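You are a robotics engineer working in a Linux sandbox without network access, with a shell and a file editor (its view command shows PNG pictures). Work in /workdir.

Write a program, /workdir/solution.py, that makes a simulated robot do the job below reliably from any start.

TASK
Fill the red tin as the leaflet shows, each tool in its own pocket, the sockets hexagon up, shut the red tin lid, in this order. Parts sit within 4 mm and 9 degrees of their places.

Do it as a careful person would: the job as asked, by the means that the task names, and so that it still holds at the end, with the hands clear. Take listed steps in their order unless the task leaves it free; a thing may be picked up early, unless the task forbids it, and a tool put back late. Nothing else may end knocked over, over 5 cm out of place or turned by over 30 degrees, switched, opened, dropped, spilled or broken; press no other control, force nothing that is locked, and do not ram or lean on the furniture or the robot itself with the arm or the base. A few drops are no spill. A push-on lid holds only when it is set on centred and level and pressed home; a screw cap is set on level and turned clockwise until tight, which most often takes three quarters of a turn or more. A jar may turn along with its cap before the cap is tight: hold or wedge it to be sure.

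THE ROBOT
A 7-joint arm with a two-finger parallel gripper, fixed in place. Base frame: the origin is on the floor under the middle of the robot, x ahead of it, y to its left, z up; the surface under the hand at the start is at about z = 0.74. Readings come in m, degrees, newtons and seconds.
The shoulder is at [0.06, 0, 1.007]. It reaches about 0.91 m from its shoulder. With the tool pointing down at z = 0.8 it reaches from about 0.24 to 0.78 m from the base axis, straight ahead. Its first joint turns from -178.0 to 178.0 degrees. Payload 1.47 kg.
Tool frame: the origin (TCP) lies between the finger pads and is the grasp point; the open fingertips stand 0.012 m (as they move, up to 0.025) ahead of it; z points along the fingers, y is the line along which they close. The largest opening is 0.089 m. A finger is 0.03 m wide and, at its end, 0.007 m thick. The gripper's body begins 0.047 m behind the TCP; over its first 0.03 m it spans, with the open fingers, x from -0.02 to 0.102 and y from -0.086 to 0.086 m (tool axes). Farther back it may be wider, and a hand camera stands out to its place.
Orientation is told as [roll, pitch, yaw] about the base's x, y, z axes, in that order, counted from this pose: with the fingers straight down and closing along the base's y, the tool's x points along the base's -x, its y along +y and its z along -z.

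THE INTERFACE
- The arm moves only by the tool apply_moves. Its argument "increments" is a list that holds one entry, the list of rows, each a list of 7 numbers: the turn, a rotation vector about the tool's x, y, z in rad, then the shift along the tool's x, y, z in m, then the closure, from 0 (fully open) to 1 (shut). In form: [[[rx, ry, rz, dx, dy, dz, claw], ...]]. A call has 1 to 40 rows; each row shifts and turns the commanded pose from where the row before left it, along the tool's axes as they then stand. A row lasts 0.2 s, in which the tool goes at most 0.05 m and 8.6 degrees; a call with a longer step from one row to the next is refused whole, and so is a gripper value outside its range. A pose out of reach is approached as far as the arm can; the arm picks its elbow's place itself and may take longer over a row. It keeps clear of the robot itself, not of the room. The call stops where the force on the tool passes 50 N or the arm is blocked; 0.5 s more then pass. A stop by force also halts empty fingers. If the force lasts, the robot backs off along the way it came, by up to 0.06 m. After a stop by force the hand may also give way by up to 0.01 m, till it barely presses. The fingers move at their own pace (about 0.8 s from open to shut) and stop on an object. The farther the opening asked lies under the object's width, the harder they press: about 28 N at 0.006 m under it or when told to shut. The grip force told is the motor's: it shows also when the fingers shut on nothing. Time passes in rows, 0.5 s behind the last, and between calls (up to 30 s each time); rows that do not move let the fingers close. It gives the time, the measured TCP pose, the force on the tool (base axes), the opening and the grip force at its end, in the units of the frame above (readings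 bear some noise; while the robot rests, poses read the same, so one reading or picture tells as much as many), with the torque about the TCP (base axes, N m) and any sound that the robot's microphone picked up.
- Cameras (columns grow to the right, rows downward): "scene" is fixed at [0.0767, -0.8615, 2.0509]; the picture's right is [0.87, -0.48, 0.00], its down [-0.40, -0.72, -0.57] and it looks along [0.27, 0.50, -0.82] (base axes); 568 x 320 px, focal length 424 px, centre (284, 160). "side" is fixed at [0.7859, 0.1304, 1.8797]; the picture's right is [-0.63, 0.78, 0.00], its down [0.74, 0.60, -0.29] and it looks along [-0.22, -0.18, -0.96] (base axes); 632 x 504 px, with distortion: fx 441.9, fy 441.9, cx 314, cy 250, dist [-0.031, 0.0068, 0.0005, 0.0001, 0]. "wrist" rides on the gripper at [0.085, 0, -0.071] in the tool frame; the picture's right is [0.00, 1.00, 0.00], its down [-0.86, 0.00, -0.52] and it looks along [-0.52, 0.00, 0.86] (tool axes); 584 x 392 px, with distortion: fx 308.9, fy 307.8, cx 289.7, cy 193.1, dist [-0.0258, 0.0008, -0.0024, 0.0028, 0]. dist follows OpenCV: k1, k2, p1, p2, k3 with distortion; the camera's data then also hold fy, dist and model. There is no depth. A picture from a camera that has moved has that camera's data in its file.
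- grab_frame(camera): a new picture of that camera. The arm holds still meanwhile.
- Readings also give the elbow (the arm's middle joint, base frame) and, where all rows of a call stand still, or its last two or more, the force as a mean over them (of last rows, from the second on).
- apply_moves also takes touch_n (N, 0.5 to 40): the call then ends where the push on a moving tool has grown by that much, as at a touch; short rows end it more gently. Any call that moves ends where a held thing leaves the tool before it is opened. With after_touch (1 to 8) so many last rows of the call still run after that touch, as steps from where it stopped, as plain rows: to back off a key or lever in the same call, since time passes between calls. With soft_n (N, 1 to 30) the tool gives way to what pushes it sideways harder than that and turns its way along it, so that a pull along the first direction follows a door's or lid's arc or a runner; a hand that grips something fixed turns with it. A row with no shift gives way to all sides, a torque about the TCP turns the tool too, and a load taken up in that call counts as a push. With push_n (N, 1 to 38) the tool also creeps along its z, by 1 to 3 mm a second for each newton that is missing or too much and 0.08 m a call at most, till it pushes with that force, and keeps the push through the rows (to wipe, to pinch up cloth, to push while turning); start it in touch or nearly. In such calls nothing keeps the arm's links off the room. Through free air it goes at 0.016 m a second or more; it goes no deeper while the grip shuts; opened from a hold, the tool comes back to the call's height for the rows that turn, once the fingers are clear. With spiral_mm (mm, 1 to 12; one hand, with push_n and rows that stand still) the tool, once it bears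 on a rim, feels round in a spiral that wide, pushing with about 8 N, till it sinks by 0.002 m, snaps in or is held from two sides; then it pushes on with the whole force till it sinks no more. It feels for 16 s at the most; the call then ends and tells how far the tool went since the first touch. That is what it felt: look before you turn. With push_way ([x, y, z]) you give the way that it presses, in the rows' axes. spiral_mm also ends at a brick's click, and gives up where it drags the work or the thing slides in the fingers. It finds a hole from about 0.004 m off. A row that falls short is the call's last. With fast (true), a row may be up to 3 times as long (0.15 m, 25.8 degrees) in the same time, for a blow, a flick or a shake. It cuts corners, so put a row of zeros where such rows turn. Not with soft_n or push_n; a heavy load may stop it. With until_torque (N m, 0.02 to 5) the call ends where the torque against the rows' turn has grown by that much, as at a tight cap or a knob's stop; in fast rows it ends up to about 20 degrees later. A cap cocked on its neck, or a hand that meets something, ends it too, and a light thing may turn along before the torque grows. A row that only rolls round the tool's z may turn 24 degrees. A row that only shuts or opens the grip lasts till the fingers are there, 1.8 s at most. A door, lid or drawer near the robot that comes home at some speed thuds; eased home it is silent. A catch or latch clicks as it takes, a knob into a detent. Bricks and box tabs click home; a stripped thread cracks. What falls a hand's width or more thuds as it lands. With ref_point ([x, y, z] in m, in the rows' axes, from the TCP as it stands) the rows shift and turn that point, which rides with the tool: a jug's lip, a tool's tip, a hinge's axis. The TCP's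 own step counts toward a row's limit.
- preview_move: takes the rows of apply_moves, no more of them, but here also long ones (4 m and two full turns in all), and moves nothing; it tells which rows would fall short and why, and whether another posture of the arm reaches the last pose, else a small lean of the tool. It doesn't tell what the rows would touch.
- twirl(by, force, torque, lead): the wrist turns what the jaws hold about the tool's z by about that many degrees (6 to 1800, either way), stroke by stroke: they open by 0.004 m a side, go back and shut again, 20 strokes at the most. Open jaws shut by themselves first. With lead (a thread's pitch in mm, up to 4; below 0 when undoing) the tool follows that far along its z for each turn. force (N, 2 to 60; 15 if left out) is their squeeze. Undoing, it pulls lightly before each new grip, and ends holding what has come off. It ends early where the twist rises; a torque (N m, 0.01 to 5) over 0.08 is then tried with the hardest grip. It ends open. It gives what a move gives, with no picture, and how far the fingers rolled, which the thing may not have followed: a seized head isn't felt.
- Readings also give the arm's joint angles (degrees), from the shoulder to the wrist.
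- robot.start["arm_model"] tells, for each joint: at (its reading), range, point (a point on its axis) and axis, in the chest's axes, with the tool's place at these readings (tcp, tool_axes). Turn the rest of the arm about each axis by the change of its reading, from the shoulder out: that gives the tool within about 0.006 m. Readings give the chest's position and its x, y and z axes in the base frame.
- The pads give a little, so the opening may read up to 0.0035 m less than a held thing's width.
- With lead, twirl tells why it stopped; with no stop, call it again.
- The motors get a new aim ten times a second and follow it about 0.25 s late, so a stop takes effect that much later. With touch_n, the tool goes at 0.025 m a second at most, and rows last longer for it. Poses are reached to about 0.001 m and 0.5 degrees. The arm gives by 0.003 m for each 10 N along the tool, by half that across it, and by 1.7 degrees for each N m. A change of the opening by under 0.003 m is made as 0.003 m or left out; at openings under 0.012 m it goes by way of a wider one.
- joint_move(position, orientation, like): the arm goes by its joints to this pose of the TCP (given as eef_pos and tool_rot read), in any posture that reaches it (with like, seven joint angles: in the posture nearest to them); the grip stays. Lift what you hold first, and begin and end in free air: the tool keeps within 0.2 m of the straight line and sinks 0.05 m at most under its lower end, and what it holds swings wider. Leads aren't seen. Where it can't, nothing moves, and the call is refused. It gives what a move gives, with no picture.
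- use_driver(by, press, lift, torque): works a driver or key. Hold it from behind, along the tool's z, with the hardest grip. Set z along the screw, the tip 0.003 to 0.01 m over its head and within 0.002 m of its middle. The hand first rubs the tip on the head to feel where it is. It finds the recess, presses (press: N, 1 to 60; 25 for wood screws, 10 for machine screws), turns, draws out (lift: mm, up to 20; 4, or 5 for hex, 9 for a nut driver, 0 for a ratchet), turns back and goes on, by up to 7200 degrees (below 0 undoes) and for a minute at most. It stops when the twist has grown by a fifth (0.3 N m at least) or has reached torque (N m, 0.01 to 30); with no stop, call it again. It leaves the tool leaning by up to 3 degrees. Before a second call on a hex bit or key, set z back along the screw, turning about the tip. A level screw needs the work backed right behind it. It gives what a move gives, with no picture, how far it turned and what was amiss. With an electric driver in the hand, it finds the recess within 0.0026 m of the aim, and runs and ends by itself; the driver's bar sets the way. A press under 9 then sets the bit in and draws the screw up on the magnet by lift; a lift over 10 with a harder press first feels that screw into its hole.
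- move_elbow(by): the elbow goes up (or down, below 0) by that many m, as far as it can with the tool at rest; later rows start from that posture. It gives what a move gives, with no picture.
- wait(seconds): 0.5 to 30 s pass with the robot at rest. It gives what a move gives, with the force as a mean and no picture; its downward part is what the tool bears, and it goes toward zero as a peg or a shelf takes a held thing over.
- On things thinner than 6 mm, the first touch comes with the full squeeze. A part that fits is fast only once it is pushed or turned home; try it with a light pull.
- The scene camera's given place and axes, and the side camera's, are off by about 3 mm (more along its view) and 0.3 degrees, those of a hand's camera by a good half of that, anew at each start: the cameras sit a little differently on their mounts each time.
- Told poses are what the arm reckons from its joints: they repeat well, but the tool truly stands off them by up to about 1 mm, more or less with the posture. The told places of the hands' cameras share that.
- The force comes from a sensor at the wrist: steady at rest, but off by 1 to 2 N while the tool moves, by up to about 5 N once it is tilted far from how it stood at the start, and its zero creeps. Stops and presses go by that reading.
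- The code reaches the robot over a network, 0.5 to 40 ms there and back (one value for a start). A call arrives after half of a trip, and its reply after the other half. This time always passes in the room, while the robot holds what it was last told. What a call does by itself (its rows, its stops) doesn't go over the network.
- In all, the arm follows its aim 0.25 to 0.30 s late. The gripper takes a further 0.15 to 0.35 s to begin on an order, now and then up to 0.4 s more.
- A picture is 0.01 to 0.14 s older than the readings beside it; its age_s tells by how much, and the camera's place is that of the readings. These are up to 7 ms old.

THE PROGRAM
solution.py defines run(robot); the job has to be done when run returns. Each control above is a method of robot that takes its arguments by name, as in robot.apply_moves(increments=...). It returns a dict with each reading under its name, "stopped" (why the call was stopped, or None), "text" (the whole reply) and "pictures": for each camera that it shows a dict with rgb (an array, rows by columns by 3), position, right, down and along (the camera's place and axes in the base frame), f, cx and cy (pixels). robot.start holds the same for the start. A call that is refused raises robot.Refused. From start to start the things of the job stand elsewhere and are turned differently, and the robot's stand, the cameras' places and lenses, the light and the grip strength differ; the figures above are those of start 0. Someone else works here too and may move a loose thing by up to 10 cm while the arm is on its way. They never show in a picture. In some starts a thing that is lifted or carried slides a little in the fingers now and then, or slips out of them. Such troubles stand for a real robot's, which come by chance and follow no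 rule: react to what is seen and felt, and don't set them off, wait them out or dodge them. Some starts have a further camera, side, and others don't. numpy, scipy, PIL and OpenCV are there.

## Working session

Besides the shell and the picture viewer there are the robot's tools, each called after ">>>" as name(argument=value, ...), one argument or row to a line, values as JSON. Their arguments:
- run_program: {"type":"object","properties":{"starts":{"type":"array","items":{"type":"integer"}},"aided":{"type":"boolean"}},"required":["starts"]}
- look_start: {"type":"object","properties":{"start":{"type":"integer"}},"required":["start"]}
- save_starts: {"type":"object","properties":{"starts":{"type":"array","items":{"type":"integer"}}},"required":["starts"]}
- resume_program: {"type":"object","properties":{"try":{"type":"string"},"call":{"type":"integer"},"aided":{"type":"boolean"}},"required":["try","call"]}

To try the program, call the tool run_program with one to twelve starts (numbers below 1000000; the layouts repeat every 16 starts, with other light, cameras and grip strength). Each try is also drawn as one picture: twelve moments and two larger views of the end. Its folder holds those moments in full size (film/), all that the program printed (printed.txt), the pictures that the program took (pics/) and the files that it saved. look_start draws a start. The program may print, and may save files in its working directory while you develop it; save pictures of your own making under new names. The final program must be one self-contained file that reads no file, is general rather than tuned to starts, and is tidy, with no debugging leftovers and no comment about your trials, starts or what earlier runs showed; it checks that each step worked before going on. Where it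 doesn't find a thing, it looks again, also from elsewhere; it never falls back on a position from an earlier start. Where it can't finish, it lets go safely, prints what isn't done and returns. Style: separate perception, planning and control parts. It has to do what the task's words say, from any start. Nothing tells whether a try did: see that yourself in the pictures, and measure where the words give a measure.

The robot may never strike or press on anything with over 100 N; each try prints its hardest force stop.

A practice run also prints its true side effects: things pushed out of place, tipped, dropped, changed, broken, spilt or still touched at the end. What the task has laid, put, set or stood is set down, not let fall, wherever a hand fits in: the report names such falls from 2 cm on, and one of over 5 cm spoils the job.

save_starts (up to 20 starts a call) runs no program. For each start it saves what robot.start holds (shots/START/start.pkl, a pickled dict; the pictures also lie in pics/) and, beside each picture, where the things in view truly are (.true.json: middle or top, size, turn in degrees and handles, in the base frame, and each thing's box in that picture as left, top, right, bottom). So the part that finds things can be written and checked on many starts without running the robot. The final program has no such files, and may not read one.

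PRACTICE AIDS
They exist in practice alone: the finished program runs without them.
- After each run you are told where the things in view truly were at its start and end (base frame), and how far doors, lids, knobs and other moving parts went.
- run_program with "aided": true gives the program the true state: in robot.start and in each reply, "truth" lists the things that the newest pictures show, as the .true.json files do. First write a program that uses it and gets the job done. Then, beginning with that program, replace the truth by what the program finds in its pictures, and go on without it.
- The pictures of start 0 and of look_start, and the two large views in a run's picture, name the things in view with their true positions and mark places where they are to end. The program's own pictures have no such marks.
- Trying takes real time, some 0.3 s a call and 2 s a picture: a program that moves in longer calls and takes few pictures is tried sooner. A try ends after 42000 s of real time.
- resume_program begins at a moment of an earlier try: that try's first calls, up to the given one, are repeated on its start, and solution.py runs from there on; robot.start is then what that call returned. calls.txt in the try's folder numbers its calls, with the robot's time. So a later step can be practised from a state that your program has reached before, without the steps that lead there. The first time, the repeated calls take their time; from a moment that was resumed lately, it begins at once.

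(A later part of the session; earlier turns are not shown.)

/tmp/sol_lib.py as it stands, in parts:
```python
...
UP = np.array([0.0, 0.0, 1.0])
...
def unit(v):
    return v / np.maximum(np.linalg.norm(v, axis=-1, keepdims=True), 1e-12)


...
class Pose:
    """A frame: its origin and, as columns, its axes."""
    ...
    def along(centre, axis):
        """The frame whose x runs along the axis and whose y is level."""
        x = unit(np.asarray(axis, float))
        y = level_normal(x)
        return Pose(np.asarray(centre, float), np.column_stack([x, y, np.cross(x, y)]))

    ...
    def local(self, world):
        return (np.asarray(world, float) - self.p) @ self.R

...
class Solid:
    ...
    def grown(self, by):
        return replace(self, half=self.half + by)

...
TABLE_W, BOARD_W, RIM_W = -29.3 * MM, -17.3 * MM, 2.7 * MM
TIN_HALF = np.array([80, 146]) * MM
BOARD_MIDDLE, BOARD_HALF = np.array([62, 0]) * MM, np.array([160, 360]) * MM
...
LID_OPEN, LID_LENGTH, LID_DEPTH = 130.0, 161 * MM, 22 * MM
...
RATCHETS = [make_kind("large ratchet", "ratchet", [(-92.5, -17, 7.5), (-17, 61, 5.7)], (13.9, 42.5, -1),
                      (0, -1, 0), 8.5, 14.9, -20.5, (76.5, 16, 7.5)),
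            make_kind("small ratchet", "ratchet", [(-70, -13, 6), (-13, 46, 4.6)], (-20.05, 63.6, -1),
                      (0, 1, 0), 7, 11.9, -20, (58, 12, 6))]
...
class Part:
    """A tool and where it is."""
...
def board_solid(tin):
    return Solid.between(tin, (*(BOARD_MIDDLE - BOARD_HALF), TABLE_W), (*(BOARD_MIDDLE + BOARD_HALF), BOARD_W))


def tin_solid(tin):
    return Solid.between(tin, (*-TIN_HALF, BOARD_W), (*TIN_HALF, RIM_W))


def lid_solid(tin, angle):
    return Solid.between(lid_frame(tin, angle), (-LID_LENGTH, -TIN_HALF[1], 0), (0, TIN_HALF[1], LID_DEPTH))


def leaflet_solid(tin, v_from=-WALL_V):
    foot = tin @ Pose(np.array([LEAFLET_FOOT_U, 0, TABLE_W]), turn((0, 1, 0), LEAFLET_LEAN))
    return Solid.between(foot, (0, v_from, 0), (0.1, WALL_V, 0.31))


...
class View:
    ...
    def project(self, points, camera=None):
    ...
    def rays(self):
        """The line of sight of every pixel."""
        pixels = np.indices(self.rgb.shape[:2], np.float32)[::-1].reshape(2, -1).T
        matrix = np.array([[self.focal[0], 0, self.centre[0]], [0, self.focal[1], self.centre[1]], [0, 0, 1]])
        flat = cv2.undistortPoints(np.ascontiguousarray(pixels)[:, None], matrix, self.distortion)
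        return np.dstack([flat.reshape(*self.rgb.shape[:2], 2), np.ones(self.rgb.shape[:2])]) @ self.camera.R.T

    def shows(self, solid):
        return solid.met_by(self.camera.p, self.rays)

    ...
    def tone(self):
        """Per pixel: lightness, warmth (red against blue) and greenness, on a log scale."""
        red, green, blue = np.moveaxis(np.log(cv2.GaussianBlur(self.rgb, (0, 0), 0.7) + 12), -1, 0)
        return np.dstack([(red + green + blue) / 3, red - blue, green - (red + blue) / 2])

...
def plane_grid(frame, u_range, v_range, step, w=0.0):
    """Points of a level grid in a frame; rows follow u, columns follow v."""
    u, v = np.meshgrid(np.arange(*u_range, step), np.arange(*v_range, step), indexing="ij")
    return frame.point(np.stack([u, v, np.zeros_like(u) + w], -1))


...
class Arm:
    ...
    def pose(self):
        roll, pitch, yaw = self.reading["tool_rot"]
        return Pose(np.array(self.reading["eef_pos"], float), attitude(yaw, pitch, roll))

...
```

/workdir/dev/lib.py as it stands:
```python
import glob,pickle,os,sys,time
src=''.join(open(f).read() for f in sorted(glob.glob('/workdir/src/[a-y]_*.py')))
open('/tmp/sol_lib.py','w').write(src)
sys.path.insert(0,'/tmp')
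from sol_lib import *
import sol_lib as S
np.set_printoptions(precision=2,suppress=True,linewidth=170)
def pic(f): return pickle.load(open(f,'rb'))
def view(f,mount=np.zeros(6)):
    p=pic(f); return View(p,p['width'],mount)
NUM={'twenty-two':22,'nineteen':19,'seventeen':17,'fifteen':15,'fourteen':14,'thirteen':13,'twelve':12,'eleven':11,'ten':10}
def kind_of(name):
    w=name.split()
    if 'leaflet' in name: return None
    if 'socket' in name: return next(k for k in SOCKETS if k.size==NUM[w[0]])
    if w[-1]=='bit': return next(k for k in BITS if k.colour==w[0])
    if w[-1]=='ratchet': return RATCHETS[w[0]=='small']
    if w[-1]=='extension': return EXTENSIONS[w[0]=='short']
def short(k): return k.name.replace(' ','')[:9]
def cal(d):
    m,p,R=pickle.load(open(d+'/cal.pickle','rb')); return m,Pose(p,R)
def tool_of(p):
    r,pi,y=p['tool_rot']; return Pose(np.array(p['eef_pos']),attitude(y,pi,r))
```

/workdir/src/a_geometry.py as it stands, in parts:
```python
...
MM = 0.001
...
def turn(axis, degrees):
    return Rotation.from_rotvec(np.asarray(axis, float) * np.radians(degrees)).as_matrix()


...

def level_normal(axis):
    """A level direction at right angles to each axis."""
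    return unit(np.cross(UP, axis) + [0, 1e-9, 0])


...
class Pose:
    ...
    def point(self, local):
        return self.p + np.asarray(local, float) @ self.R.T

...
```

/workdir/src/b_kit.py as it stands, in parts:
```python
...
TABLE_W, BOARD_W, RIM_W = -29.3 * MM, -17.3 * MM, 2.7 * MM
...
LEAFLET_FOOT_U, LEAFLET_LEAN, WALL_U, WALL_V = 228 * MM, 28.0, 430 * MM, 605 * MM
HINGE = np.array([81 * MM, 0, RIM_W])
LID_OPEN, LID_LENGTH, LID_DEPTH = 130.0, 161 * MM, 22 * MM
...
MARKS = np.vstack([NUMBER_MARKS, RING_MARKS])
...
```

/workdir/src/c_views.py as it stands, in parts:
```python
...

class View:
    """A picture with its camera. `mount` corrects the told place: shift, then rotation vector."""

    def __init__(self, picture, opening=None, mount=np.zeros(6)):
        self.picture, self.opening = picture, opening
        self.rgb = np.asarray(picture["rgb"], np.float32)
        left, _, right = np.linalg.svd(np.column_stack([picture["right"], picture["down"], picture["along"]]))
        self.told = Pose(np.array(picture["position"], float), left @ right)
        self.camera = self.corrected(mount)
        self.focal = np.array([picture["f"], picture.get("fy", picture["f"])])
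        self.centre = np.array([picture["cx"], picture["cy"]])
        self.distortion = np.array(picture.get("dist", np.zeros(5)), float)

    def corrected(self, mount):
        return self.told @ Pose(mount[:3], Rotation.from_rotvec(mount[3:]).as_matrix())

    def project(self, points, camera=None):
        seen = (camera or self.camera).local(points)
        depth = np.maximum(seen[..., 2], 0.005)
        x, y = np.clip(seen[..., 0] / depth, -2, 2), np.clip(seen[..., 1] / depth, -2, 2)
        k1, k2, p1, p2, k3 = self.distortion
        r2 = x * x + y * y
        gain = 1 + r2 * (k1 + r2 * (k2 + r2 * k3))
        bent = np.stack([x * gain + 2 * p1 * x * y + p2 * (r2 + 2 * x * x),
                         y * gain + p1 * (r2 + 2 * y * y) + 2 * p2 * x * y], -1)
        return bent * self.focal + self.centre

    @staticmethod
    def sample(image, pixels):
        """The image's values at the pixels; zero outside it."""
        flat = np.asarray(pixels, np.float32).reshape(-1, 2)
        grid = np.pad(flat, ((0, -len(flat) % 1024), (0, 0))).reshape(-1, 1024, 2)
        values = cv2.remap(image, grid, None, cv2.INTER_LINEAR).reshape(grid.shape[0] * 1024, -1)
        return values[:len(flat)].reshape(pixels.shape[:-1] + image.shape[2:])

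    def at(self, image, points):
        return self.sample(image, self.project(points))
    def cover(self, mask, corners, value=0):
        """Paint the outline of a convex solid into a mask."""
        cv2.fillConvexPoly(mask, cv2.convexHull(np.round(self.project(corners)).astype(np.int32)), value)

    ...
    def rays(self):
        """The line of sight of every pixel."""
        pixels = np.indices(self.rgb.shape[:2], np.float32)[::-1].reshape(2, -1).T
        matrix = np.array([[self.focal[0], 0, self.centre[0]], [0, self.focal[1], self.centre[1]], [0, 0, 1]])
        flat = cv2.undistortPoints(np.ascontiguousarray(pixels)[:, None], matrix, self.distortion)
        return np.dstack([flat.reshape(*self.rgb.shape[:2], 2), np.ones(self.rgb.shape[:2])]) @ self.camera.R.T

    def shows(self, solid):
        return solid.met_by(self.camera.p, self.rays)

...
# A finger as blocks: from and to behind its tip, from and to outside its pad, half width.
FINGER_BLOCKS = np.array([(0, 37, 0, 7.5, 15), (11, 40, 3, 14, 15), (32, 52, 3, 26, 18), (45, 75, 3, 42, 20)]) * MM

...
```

```bash
cd /workdir; cat > dev/t_fg.py <<'E'
from lib import *
def regions(v,tin):
    def flat(w):
        t=(tin.p[2]+w-v.camera.p[2])/np.minimum(v.rays[...,2],-1e-3)
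        return tin.local(v.camera.p+v.rays*t[...,None])
    on=v.shows(board_solid(tin)); 
    top=np.all(np.abs(flat(BOARD_W)[...,:2]-BOARD_MIDDLE)<BOARD_HALF-0.001,-1)
    t=flat(TABLE_W)
    hid=v.shows(lid_solid(tin,LID_OPEN).grown(0.004))|v.shows(leaflet_solid(tin,0.17).grown(0.004))|(v.free<0.5)
    intin=v.shows(tin_solid(tin).grown(0.002))
    table=~v.shows(board_solid(tin).grown(0.001))&~hid&~intin&(t[...,0]>-0.32)&(t[...,0]<0.4)&(np.abs(t[...,1])<0.55)
    foam=np.all(np.abs(flat(0)[...,:2])<TIN_HALF-0.005,-1)&~hid
    return table,top&~hid&~intin,foam
def backdrop(tone,mask,size):
    small=cv2.resize(tone,None,fx=.25,fy=.25,interpolation=cv2.INTER_AREA); m=cv2.resize(mask.astype(np.float32),None,fx=.25,fy=.25,interpolation=cv2.INTER_AREA)>0.99
    est=np.broadcast_to(np.median(small[m],axis=0),small.shape)
    for sg,tol in ((size*3,2.),(size*1.5,1.2),(size,1),(size,1)):
        w=(m/(1+(np.linalg.norm((small-est)/(0.25,0.08,0.06),axis=-1)/tol)**4)).astype(np.float32)[...,None]
        est=(cv2.GaussianBlur(small*w,(0,0),sg/4)+0.02*est)/(cv2.GaussianBlur(w,(0,0),sg/4)[...,None]+0.02)
    return cv2.resize(est.astype(np.float32),tone.shape[1::-1])
out=[]
for f in sys.argv[1:]:
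    f=sorted(glob.glob(f))[0]
    m,tin=cal(os.path.dirname(f)); v=view(f,m); t0=time.time()
    dev=np.zeros_like(v.tone); ok=np.zeros(v.tone.shape[:2],bool)
    px=309/(v.camera.p[2]-0.75)
    for r in regions(v,tin):
        if r.sum()<800: continue
        b=backdrop(v.tone,r,0.008*px); dev[r]=(v.tone-b)[r]; ok|=r
    print(time.time()-t0)
    L=v.tone[...,0]; g=np.hypot(cv2.Sobel(L,cv2.CV_32F,1,0),cv2.Sobel(L,cv2.CV_32F,0,1))/8
    g3=lambda x:np.dstack([np.clip(x,0,255)]*3)
    out.append(np.hstack([v.rgb[...,::-1],g3(128+dev[...,0]*200)*ok[...,None],g3(128+dev[...,1]*400)*ok[...,None],g3(g*2500)*ok[...,None]]))
cv2.imwrite('view/m.png',cv2.resize(np.vstack(out),None,fx=.85,fy=.85,interpolation=cv2.INTER_AREA))
E
python3 dev/t_fg.py 'runs/014_start45/*bluebit_lost*' 'runs/014_start49/*11mmsocke_look*' 'runs/014_start46/*shortexte_look*' 'runs/014_start51/008*'; ls runs/014_start49 | grep 11mm
```

```text
0.18709993362426758
0.19220304489135742
0.17751288414001465
0.1940932273864746
055_11mmsocke_look.pkl
056_11mmsocke_look.pkl
057_11mmsocke_hover.pkl
058_11mmsocke_grip.pkl
059_11mmsocke_lost.pkl
060_11mmsocke_lost.pkl
061_11mmsocke_look.pkl
062_11mmsocke_look.pkl
063_11mmsocke_look.pkl
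064_11mmsocke_look.pkl[ WARN:0@1.061] global loadsave.cpp:1063 imwrite_ Unsupported depth image for selected encoder is fallbacked to CV_8U.
```

View /workdir/view/m.png

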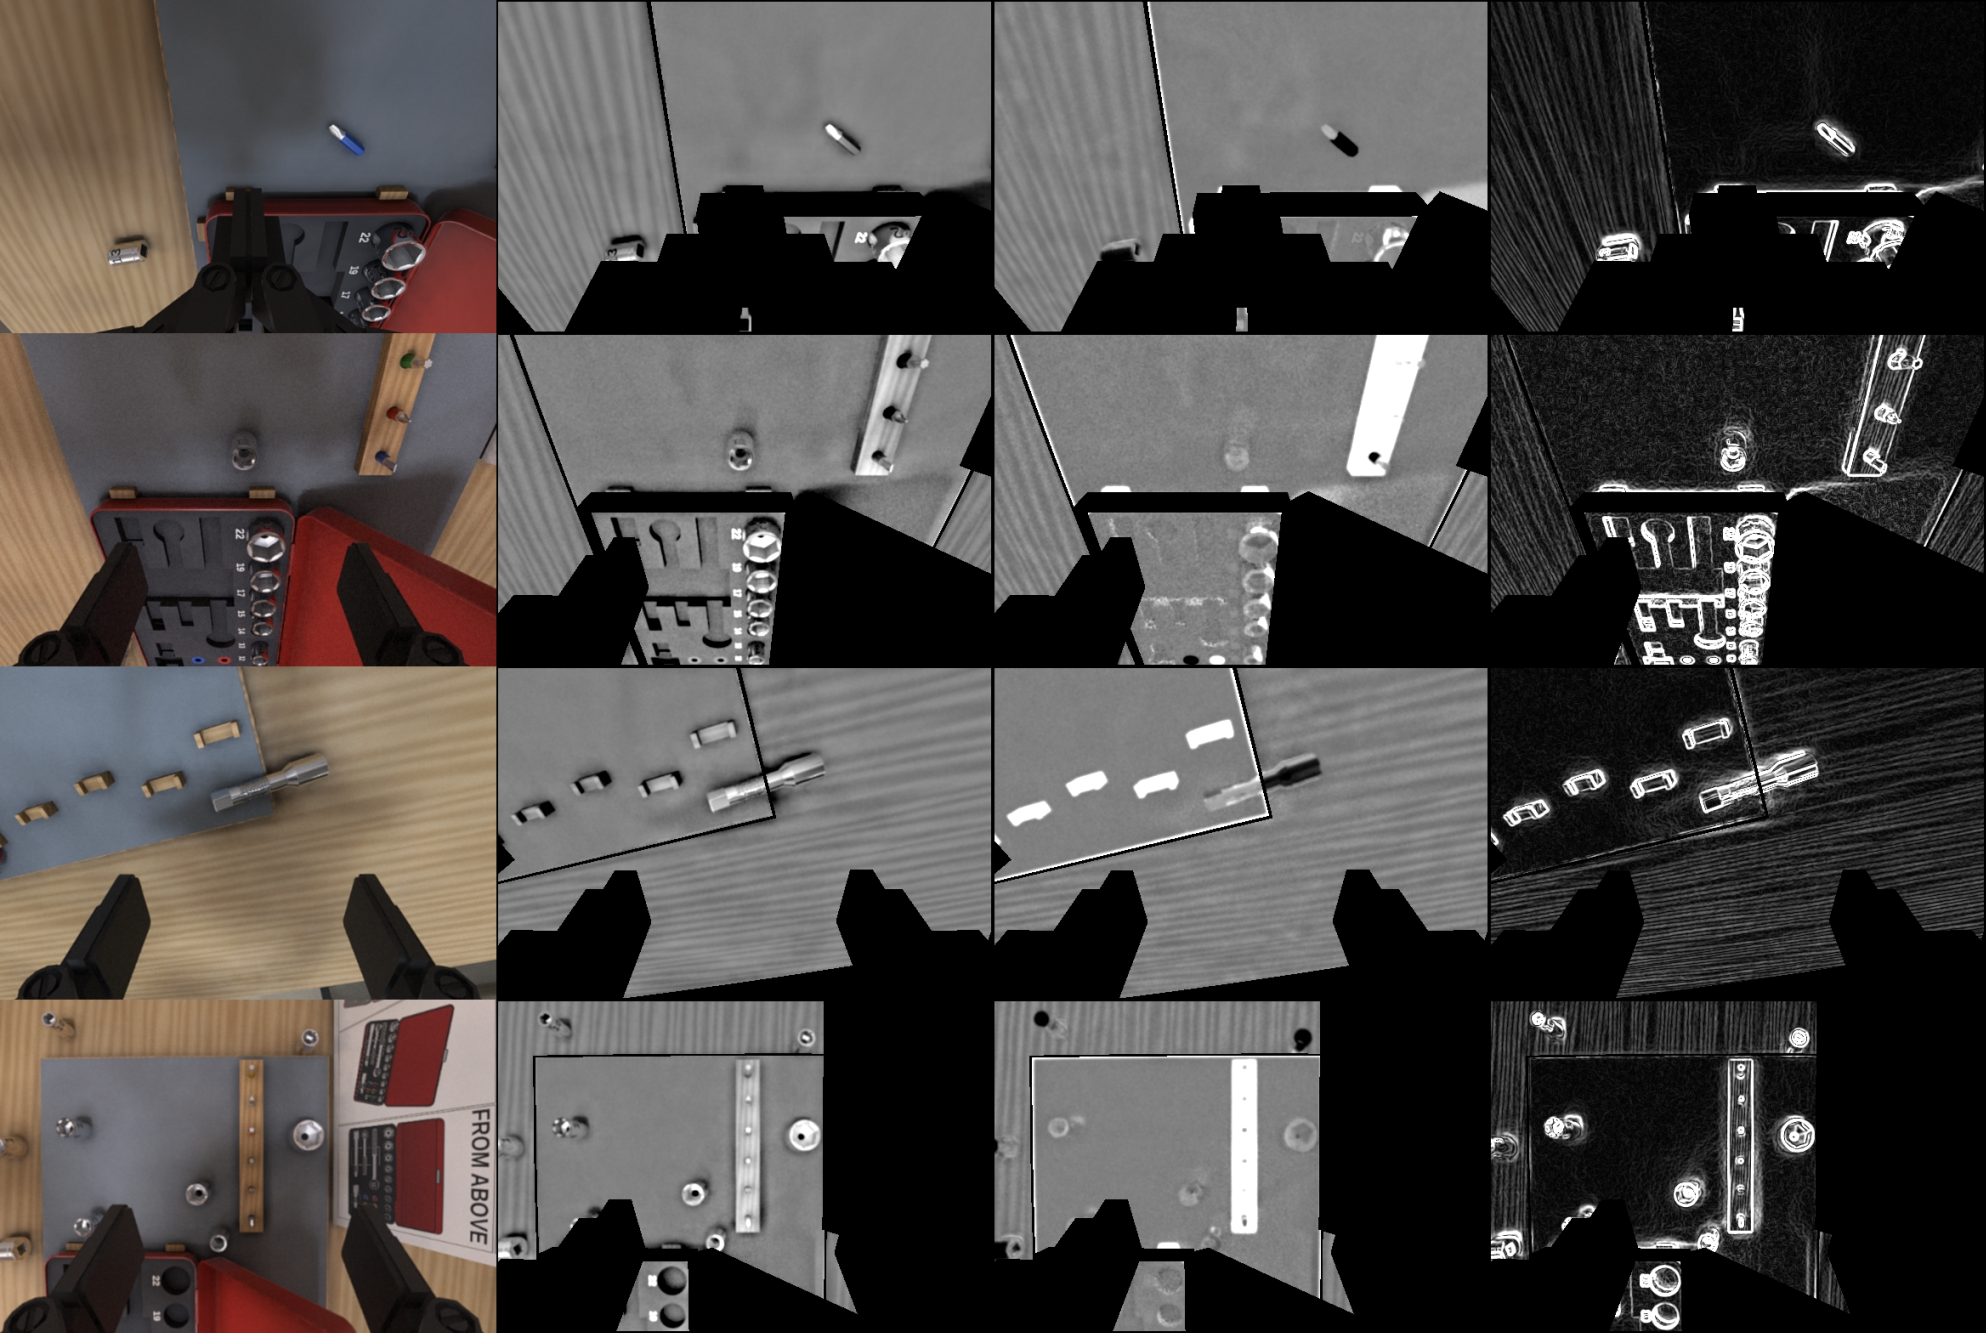

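```bash
cd /workdir; cat >> dev/lib.py <<'E'
def truth_parts(p,fresh=False):
    out={}
    for n,t in p['truth'].items():
        k=kind_of(n)
        if k is None or (fresh and t['seen']!=p['n']): continue
        y=np.radians(t['yaw']); c=np.array(t['centre'],float)
        if k.upright: a=np.radians(t['tilt']); ax=np.cos(a)*UP+np.sin(a)*np.array([np.sin(y),-np.cos(y),0])
        else: ax=np.array([np.cos(y),np.sin(y),0])*(-1 if k.family=='extension' else 1)
        if k.head: c[2]-=0.0065 if k is RATCHETS[0] else 0.0075
        out[k]=Part(k,Pose.along(c,ax))
    return out
E
cat > dev/t_zoom.py <<'E'
from lib import *
rows=[]
def strip(pat,L,W,step,n=4):
    row=[]
    for f in sorted(glob.glob(pat))[-n:]:
        m,tin=cal(os.path.dirname(f)); v=view(f,m); nm=os.path.basename(f).split('_')[1]
        part=[p for k,p in truth_parts(pic(f)).items() if short(k)==nm][0]
        x=part.pose.x; d=v.camera.p-part.pose.p; y=unit(np.cross(d,x)); fr=Pose(part.pose.p,np.column_stack([y,x,np.cross(y,x)]))
        g=plane_grid(fr,(-W,W),(-L,L),step)
        im=cv2.remap(v.rgb,v.project(g).astype(np.float32),None,cv2.INTER_CUBIC)[...,::-1]*1.4
        im=np.clip(im,0,255).astype(np.uint8).copy()
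        for t in np.arange(-L,L,0.005): cv2.line(im,(int((t+L)/step),0),(int((t+L)/step),6),(0,255,255),1)
        row.append(im)
    r=np.hstack(row); rows.append(cv2.copyMakeBorder(r,0,2,0,max(1800-r.shape[1],0),0)[:,:1800])
strip('runs/014_start51/*19mmsocke_look*',.025,.018,.000125)
strip('runs/014_start49/*11mmsocke_look*',.025,.014,.000125)
strip('runs/014_start45/*bluebit_look*',.025,.008,.000125)
strip('runs/014_start46/*shortexte_look*',.045,.013,.0002)
strip('runs/014_start46/*smallratc_look*',.085,.022,.0002,2)
strip('runs/014_start46/*largeratc_look*',.1,.025,.000225,2)
cv2.imwrite('view/m.png',np.vstack(rows))
E
python3 dev/t_zoom.py
```

```text
(no output)
```

View /workdir/view/m.png

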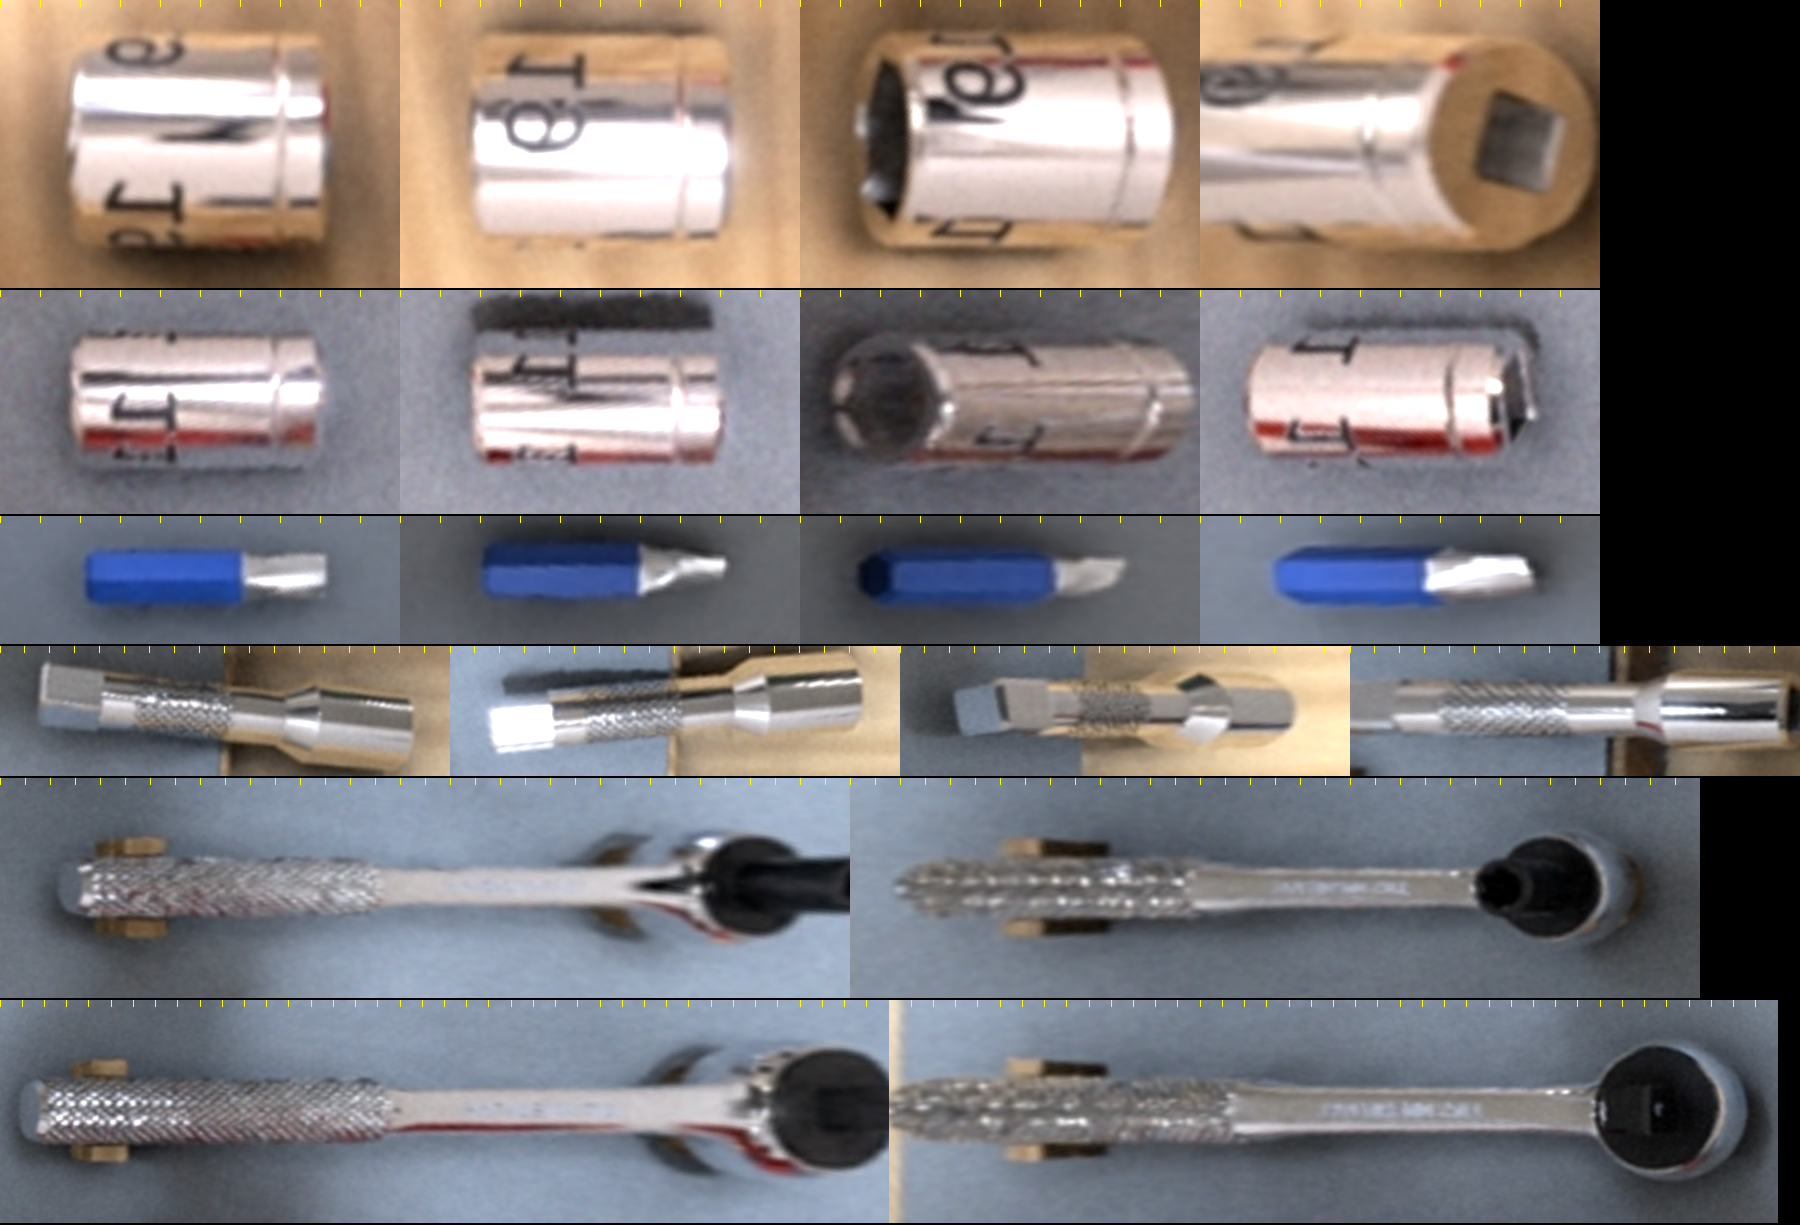

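```bash
cd /workdir; python3 - <<'E'
s=open('src/c_views.py').read()
a=s.index('class View:'); b=s.index('    @staticmethod\n    def sample')
s=s[:a]+'''class View:
    """A picture, freed of distortion, with its camera. `mount` corrects the told place: shift, then rotation vector."""

    def __init__(self, picture, opening=None, mount=np.zeros(6)):
        self.picture, self.opening = picture, opening
        left, _, right = np.linalg.svd(np.column_stack([picture["right"], picture["down"], picture["along"]]))
        self.told = Pose(np.array(picture["position"], float), left @ right)
        self.camera = self.corrected(mount)
        self.focal = np.array([picture["f"], picture.get("fy", picture["f"])])
        self.centre = np.array([picture["cx"], picture["cy"]])
        raw = np.asarray(picture["rgb"], np.float32)
        lens = np.array([[self.focal[0], 0, self.centre[0]], [0, self.focal[1], self.centre[1]], [0, 0, 1]])
        bend = np.array(picture.get("dist", np.zeros(5)), float)
        maps = cv2.initUndistortRectifyMap(lens, bend, None, lens, raw.shape[1::-1], cv2.CV_32FC1)
        self.rgb = cv2.remap(raw, *maps, cv2.INTER_CUBIC, borderMode=cv2.BORDER_REPLICATE).clip(0, 255)

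    def corrected(self, mount):
        return self.told @ Pose(mount[:3], Rotation.from_rotvec(mount[3:]).as_matrix())

    def project(self, points, camera=None):
        seen = (camera or self.camera).local(points)
        return seen[..., :2] / np.maximum(seen[..., 2:], 0.005) * self.focal + self.centre

'''+s[b:]
a=s.index('        pixels = np.indices(self.rgb.shape[:2], np.float32)'); b=s.index('    def shows(')
s=s[:a]+'''        flat = (np.moveaxis(np.indices(self.rgb.shape[:2])[::-1], 0, -1) - self.centre) / self.focal
        return np.dstack([flat, np.ones(flat.shape[:2])]) @ self.camera.R.T

'''+s[b:]
s=s.replace("[(0, 37, 0, 7.5, 15), (11, 40, 3, 14, 15), (32, 52, 3, 26, 18), (45, 75, 3, 42, 20)]","[(0, 37, 0, 7.5, 15), (11, 40, 3, 14, 15), (38, 56, 3, 22, 16), (52, 75, 3, 38, 17)]")
open('src/c_views.py','w').write(s)
E
cat > dev/t_mask.py <<'E'
from lib import *
out=[]
for pat in ('013_start43/009*','013_start43/051*','014_start45/093*','013_start43/017*'):
    f=glob.glob('runs/'+pat)[0]; v=view(f); im=np.clip(v.rgb[...,::-1]*1.6,0,255).astype(np.uint8).copy()
    cv2.drawContours(im,cv2.findContours((v.free<.5).astype(np.uint8),cv2.RETR_LIST,cv2.CHAIN_APPROX_NONE)[0],-1,(0,255,0),1); out.append(im[190:])
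cv2.imwrite('view/m.png',np.vstack([np.hstack(out[:2]),np.hstack(out[2:])]))
E
python3 dev/t_mask.py
```

```text
(no output)
```

View /workdir/view/m.png

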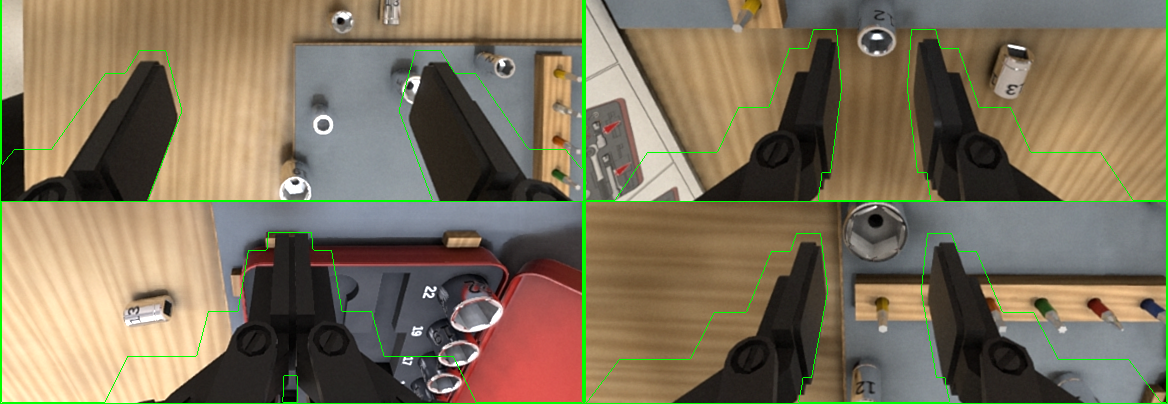

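```bash
cd /workdir; sed -i 's/(38, 56, 3, 22, 16), (52, 75, 3, 38, 17)/(38, 56, 3, 20, 15), (54, 75, 3, 32, 16)/' src/c_views.py
cat > src/d_evidence.py <<'E'
# ======================================================================================
# Perception: what in a picture is a tool
# ======================================================================================

SHINY, DARK, PAINTED, WOODEN, KNOWN = range(5)
WORK_AREA = np.array([(-0.31, 0.23), (-0.55, 0.55)])      # u and v limits of the search for loose things


def ground_points(view, tin, w):
    """Where each pixel's ray meets a level of the tin's frame, as u and v."""
    reach = (tin.p[2] + w - view.camera.p[2]) / np.minimum(view.rays[..., 2], -1e-3)
    return tin.local(view.camera.p + view.rays * reach[..., None])[..., :2]


def surfaces(view, tin):
    """Masks of the pixels that would show the table, the board and the foam if nothing lay on them."""
    clear = view.free > 0.5
    for solid in (lid_solid(tin, LID_OPEN), leaflet_solid(tin, LEAFLET_FROM_V)):
        clear &= ~view.shows(solid.grown(4 * MM))
    beside_tin = clear & ~view.shows(tin_solid(tin).grown(2 * MM))
    table = np.all(np.abs(ground_points(view, tin, TABLE_W) - WORK_AREA.mean(1)) < np.ptp(WORK_AREA, axis=1) / 2 + 0.015, -1)
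    board = np.all(np.abs(ground_points(view, tin, BOARD_W) - BOARD_MIDDLE) < BOARD_HALF - 2.5 * MM, axis=-1)
    foam = np.all([np.abs(ground_points(view, tin, w)) < TIN_HALF - 5 * MM for w in (0, RIM_W)], axis=(0, -1))
    return table & beside_tin & ~view.shows(board_solid(tin).grown(2 * MM)), board & beside_tin, foam & clear


def wood_tone(views, tin):
    """The usual tone of the wood in this light."""
    return np.median(np.concatenate([view.tone[surfaces(view, tin)[0]] for view in views]), axis=0)


def backdrop(tone, bare, size):
    """The tone of the bare ground, carried on smoothly under whatever covers it."""
    small = cv2.resize(tone, None, fx=0.25, fy=0.25, interpolation=cv2.INTER_AREA)
    bare = cv2.resize(bare.astype(np.float32), None, fx=0.25, fy=0.25, interpolation=cv2.INTER_AREA) > 0.9
    guess = np.median(small[bare] if bare.any() else small.reshape(-1, 3), axis=0)
    for spread, tolerance in ((4 * size, 3), (2 * size, 3), (size, 2), (size / 2, 2)):
        unlike = np.linalg.norm((small - guess) / (0.25, 0.08, 0.06), axis=-1) / tolerance
        weight = (bare / (1 + unlike ** 4)).astype(np.float32)
        total = cv2.GaussianBlur(small * weight[..., None], (0, 0), spread / 4)
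        guess = (total + 0.03 * guess) / (cv2.GaussianBlur(weight, (0, 0), spread / 4)[..., None] + 0.03)
    return cv2.resize(guess.astype(np.float32), tone.shape[1::-1])


def soft(x):
    """0 well below one, 1 well above it."""
    x = np.maximum(x, 0) ** 4
    return x / (1 + x)


def disc(radius):
    return cv2.getStructuringElement(cv2.MORPH_ELLIPSE, (2 * int(radius) + 1,) * 2)


class Evidence:
    """How much each pixel of a view looks like chrome, black steel, paint or a wooden fitting, and if it counts."""

    def __init__(self, view, tin, wood):
        self.view = view
        tone, per_metre = view.tone, view.focal[0] / (view.camera.p[2] - tin.p[2] - BOARD_W)
        slope = np.hypot(*np.gradient(cv2.GaussianBlur(tone[..., 0], (0, 0), 0.8)))
        unlike_wood = np.linalg.norm((tone - wood)[..., 1:] / (0.27, 0.13), axis=-1)
        colourful = np.linalg.norm((tone[..., 1:] - NEUTRAL) / (0.55, 0.3), axis=-1)
        self.maps = np.zeros(tone.shape[:2] + (5,), np.float32)
        table, board, foam = surfaces(view, tin)
        for mask, scales in ((table, (0.3, 0.22, 0.13)), (board, (0.2, 0.11, 0.1)), (foam, (0.45, 0.25, 0.15))):
            if mask.sum() < 400:
                continue
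            busy = (slope > 2.5 * np.median(slope[mask]) + 0.015).astype(np.uint8)
            busy = cv2.morphologyEx(busy, cv2.MORPH_CLOSE, disc(0.006 * per_metre))
            wooden = 1 - soft(unlike_wood) if mask is board else np.zeros_like(slope)
            off = tone - backdrop(tone, mask & (busy == 0) & (wooden < 0.5), 0.01 * per_metre)
            dark = soft(-off[..., 0] / 0.55)
            off[..., 0] = np.maximum(off[..., 0], 0)
            odd = soft(np.linalg.norm(off / scales, axis=-1)) * (1 - wooden) * cv2.dilate(busy, disc(2))
            layers = [odd, dark, odd * soft(colourful), wooden, np.ones_like(odd)]
            self.maps[mask] = np.dstack(layers)[mask]
        for mark in MARKS:
            self.forget(tin.point(mark + 9.5 * MM * turn(UP, np.arange(0, 360, 45)[:, None])[..., 0]))

    def forget(self, corners):
        """Let the pixels that show this convex body count for nothing."""
        if self.view.camera.local(corners)[:, 2].min() > 0.02:
            self.view.cover(self.maps, corners, (0,) * 4)


NEUTRAL = np.array([0.05, 0.0])
E
grep -n "leaflet_solid" src/*.py | head; cat > dev/t_fg.py <<'E'
from lib import *
out=[]
for f in sys.argv[1:]:
    f=sorted(glob.glob('runs/'+f))[0]; d=os.path.dirname(f)
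    m,tin=cal(d); v=view(f,m); t0=time.time()
    wood=wood_tone([view(g,m) for g in glob.glob(d+'/01[01]*')],tin); t0=time.time()
    e=Evidence(v,tin,wood); print(wood,time.time()-t0)
    M=e.maps
    im=np.dstack([M[...,0]*(1-M[...,2]),M[...,0]*(1-M[...,2])+M[...,3]*.4,M[...,0]])*215+40*M[...,4:]
    im[...,0]+=M[...,1]*(1-M[...,0])*150
    out.append(np.hstack([v.rgb[...,::-1]*1.2,im]))
out=[np.hstack(out[i:i+2]) for i in range(0,len(out),2)]
cv2.imwrite('view/m.png',cv2.resize(np.clip(np.vstack(out),0,255).astype(np.uint8),None,fx=.8,fy=.8,interpolation=cv2.INTER_AREA))
E
python3 - <<'E'
s=open('/workdir/src/b_kit.py').read()
s=s.replace("HINGE = np","LEAFLET_FROM_V = 170 * MM\nRACK_HEIGHT, REST_HEIGHT = 12 * MM, 15 * MM       # of the wooden fittings on the board\nHINGE = np")
open('/workdir/src/b_kit.py','w').write(s)
s=open('/workdir/src/d_evidence.py').read()
s=s.replace('''self.forget(tin.point(mark + 9.5 * MM * turn(UP, np.arange(0, 360, 45)[:, None])[..., 0]))''','''self.forget(tin.point(mark + 10 * MM * circle(8)))''')
s=s.replace('''            self.view.cover(self.maps, corners, (0,) * 4)''','''            kept = np.ones(self.maps.shape[:2], np.float32)
            self.view.cover(kept, corners)
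            self.maps *= kept[..., None]''')
open('/workdir/src/d_evidence.py','w').write(s)
s=open('/workdir/src/a_geometry.py').read()
s=s.replace('''def level_normal(axis):''','''def circle(count):
    """Level unit vectors, evenly spread."""
    angles = np.arange(count) * 2 * np.pi / count
    return np.column_stack([np.cos(angles), np.sin(angles), 0 * angles])


def level_normal(axis):''')
open('/workdir/src/a_geometry.py','w').write(s)
E
python3 dev/t_fg.py '014_start45/093*' '014_start49/055*' '014_start46/*shortexte_look*' '014_start51/008*' '013_start42/008*' '014_start48/012*' '014_start44/008*' '014_start50/*whitebit_look*'
```

```text
src/b_kit.py:112:def leaflet_solid(tin, v_from=-WALL_V):
src/d_evidence.py:18:    for solid in (lid_solid(tin, LID_OPEN), leaflet_solid(tin, LEAFLET_FROM_V)):
src/p_planning.py:106:        self.tall = [lid_face, leaflet_solid(tin).grown(8 * MM),
[4.76 0.39 0.03] 0.2894318103790283
[4.9  0.46 0.01] 0.254871129989624
[4.89 0.35 0.04] 0.2431650161743164
[4.98 0.47 0.03] 0.217149019241333
[4.85 0.35 0.04] 0.23839926719665527
[4.83 0.4  0.04] 0.22638463973999023
[4.76 0.3  0.03] 0.24303150177001953
[4.8  0.34 0.02] 0.22953176498413086
```

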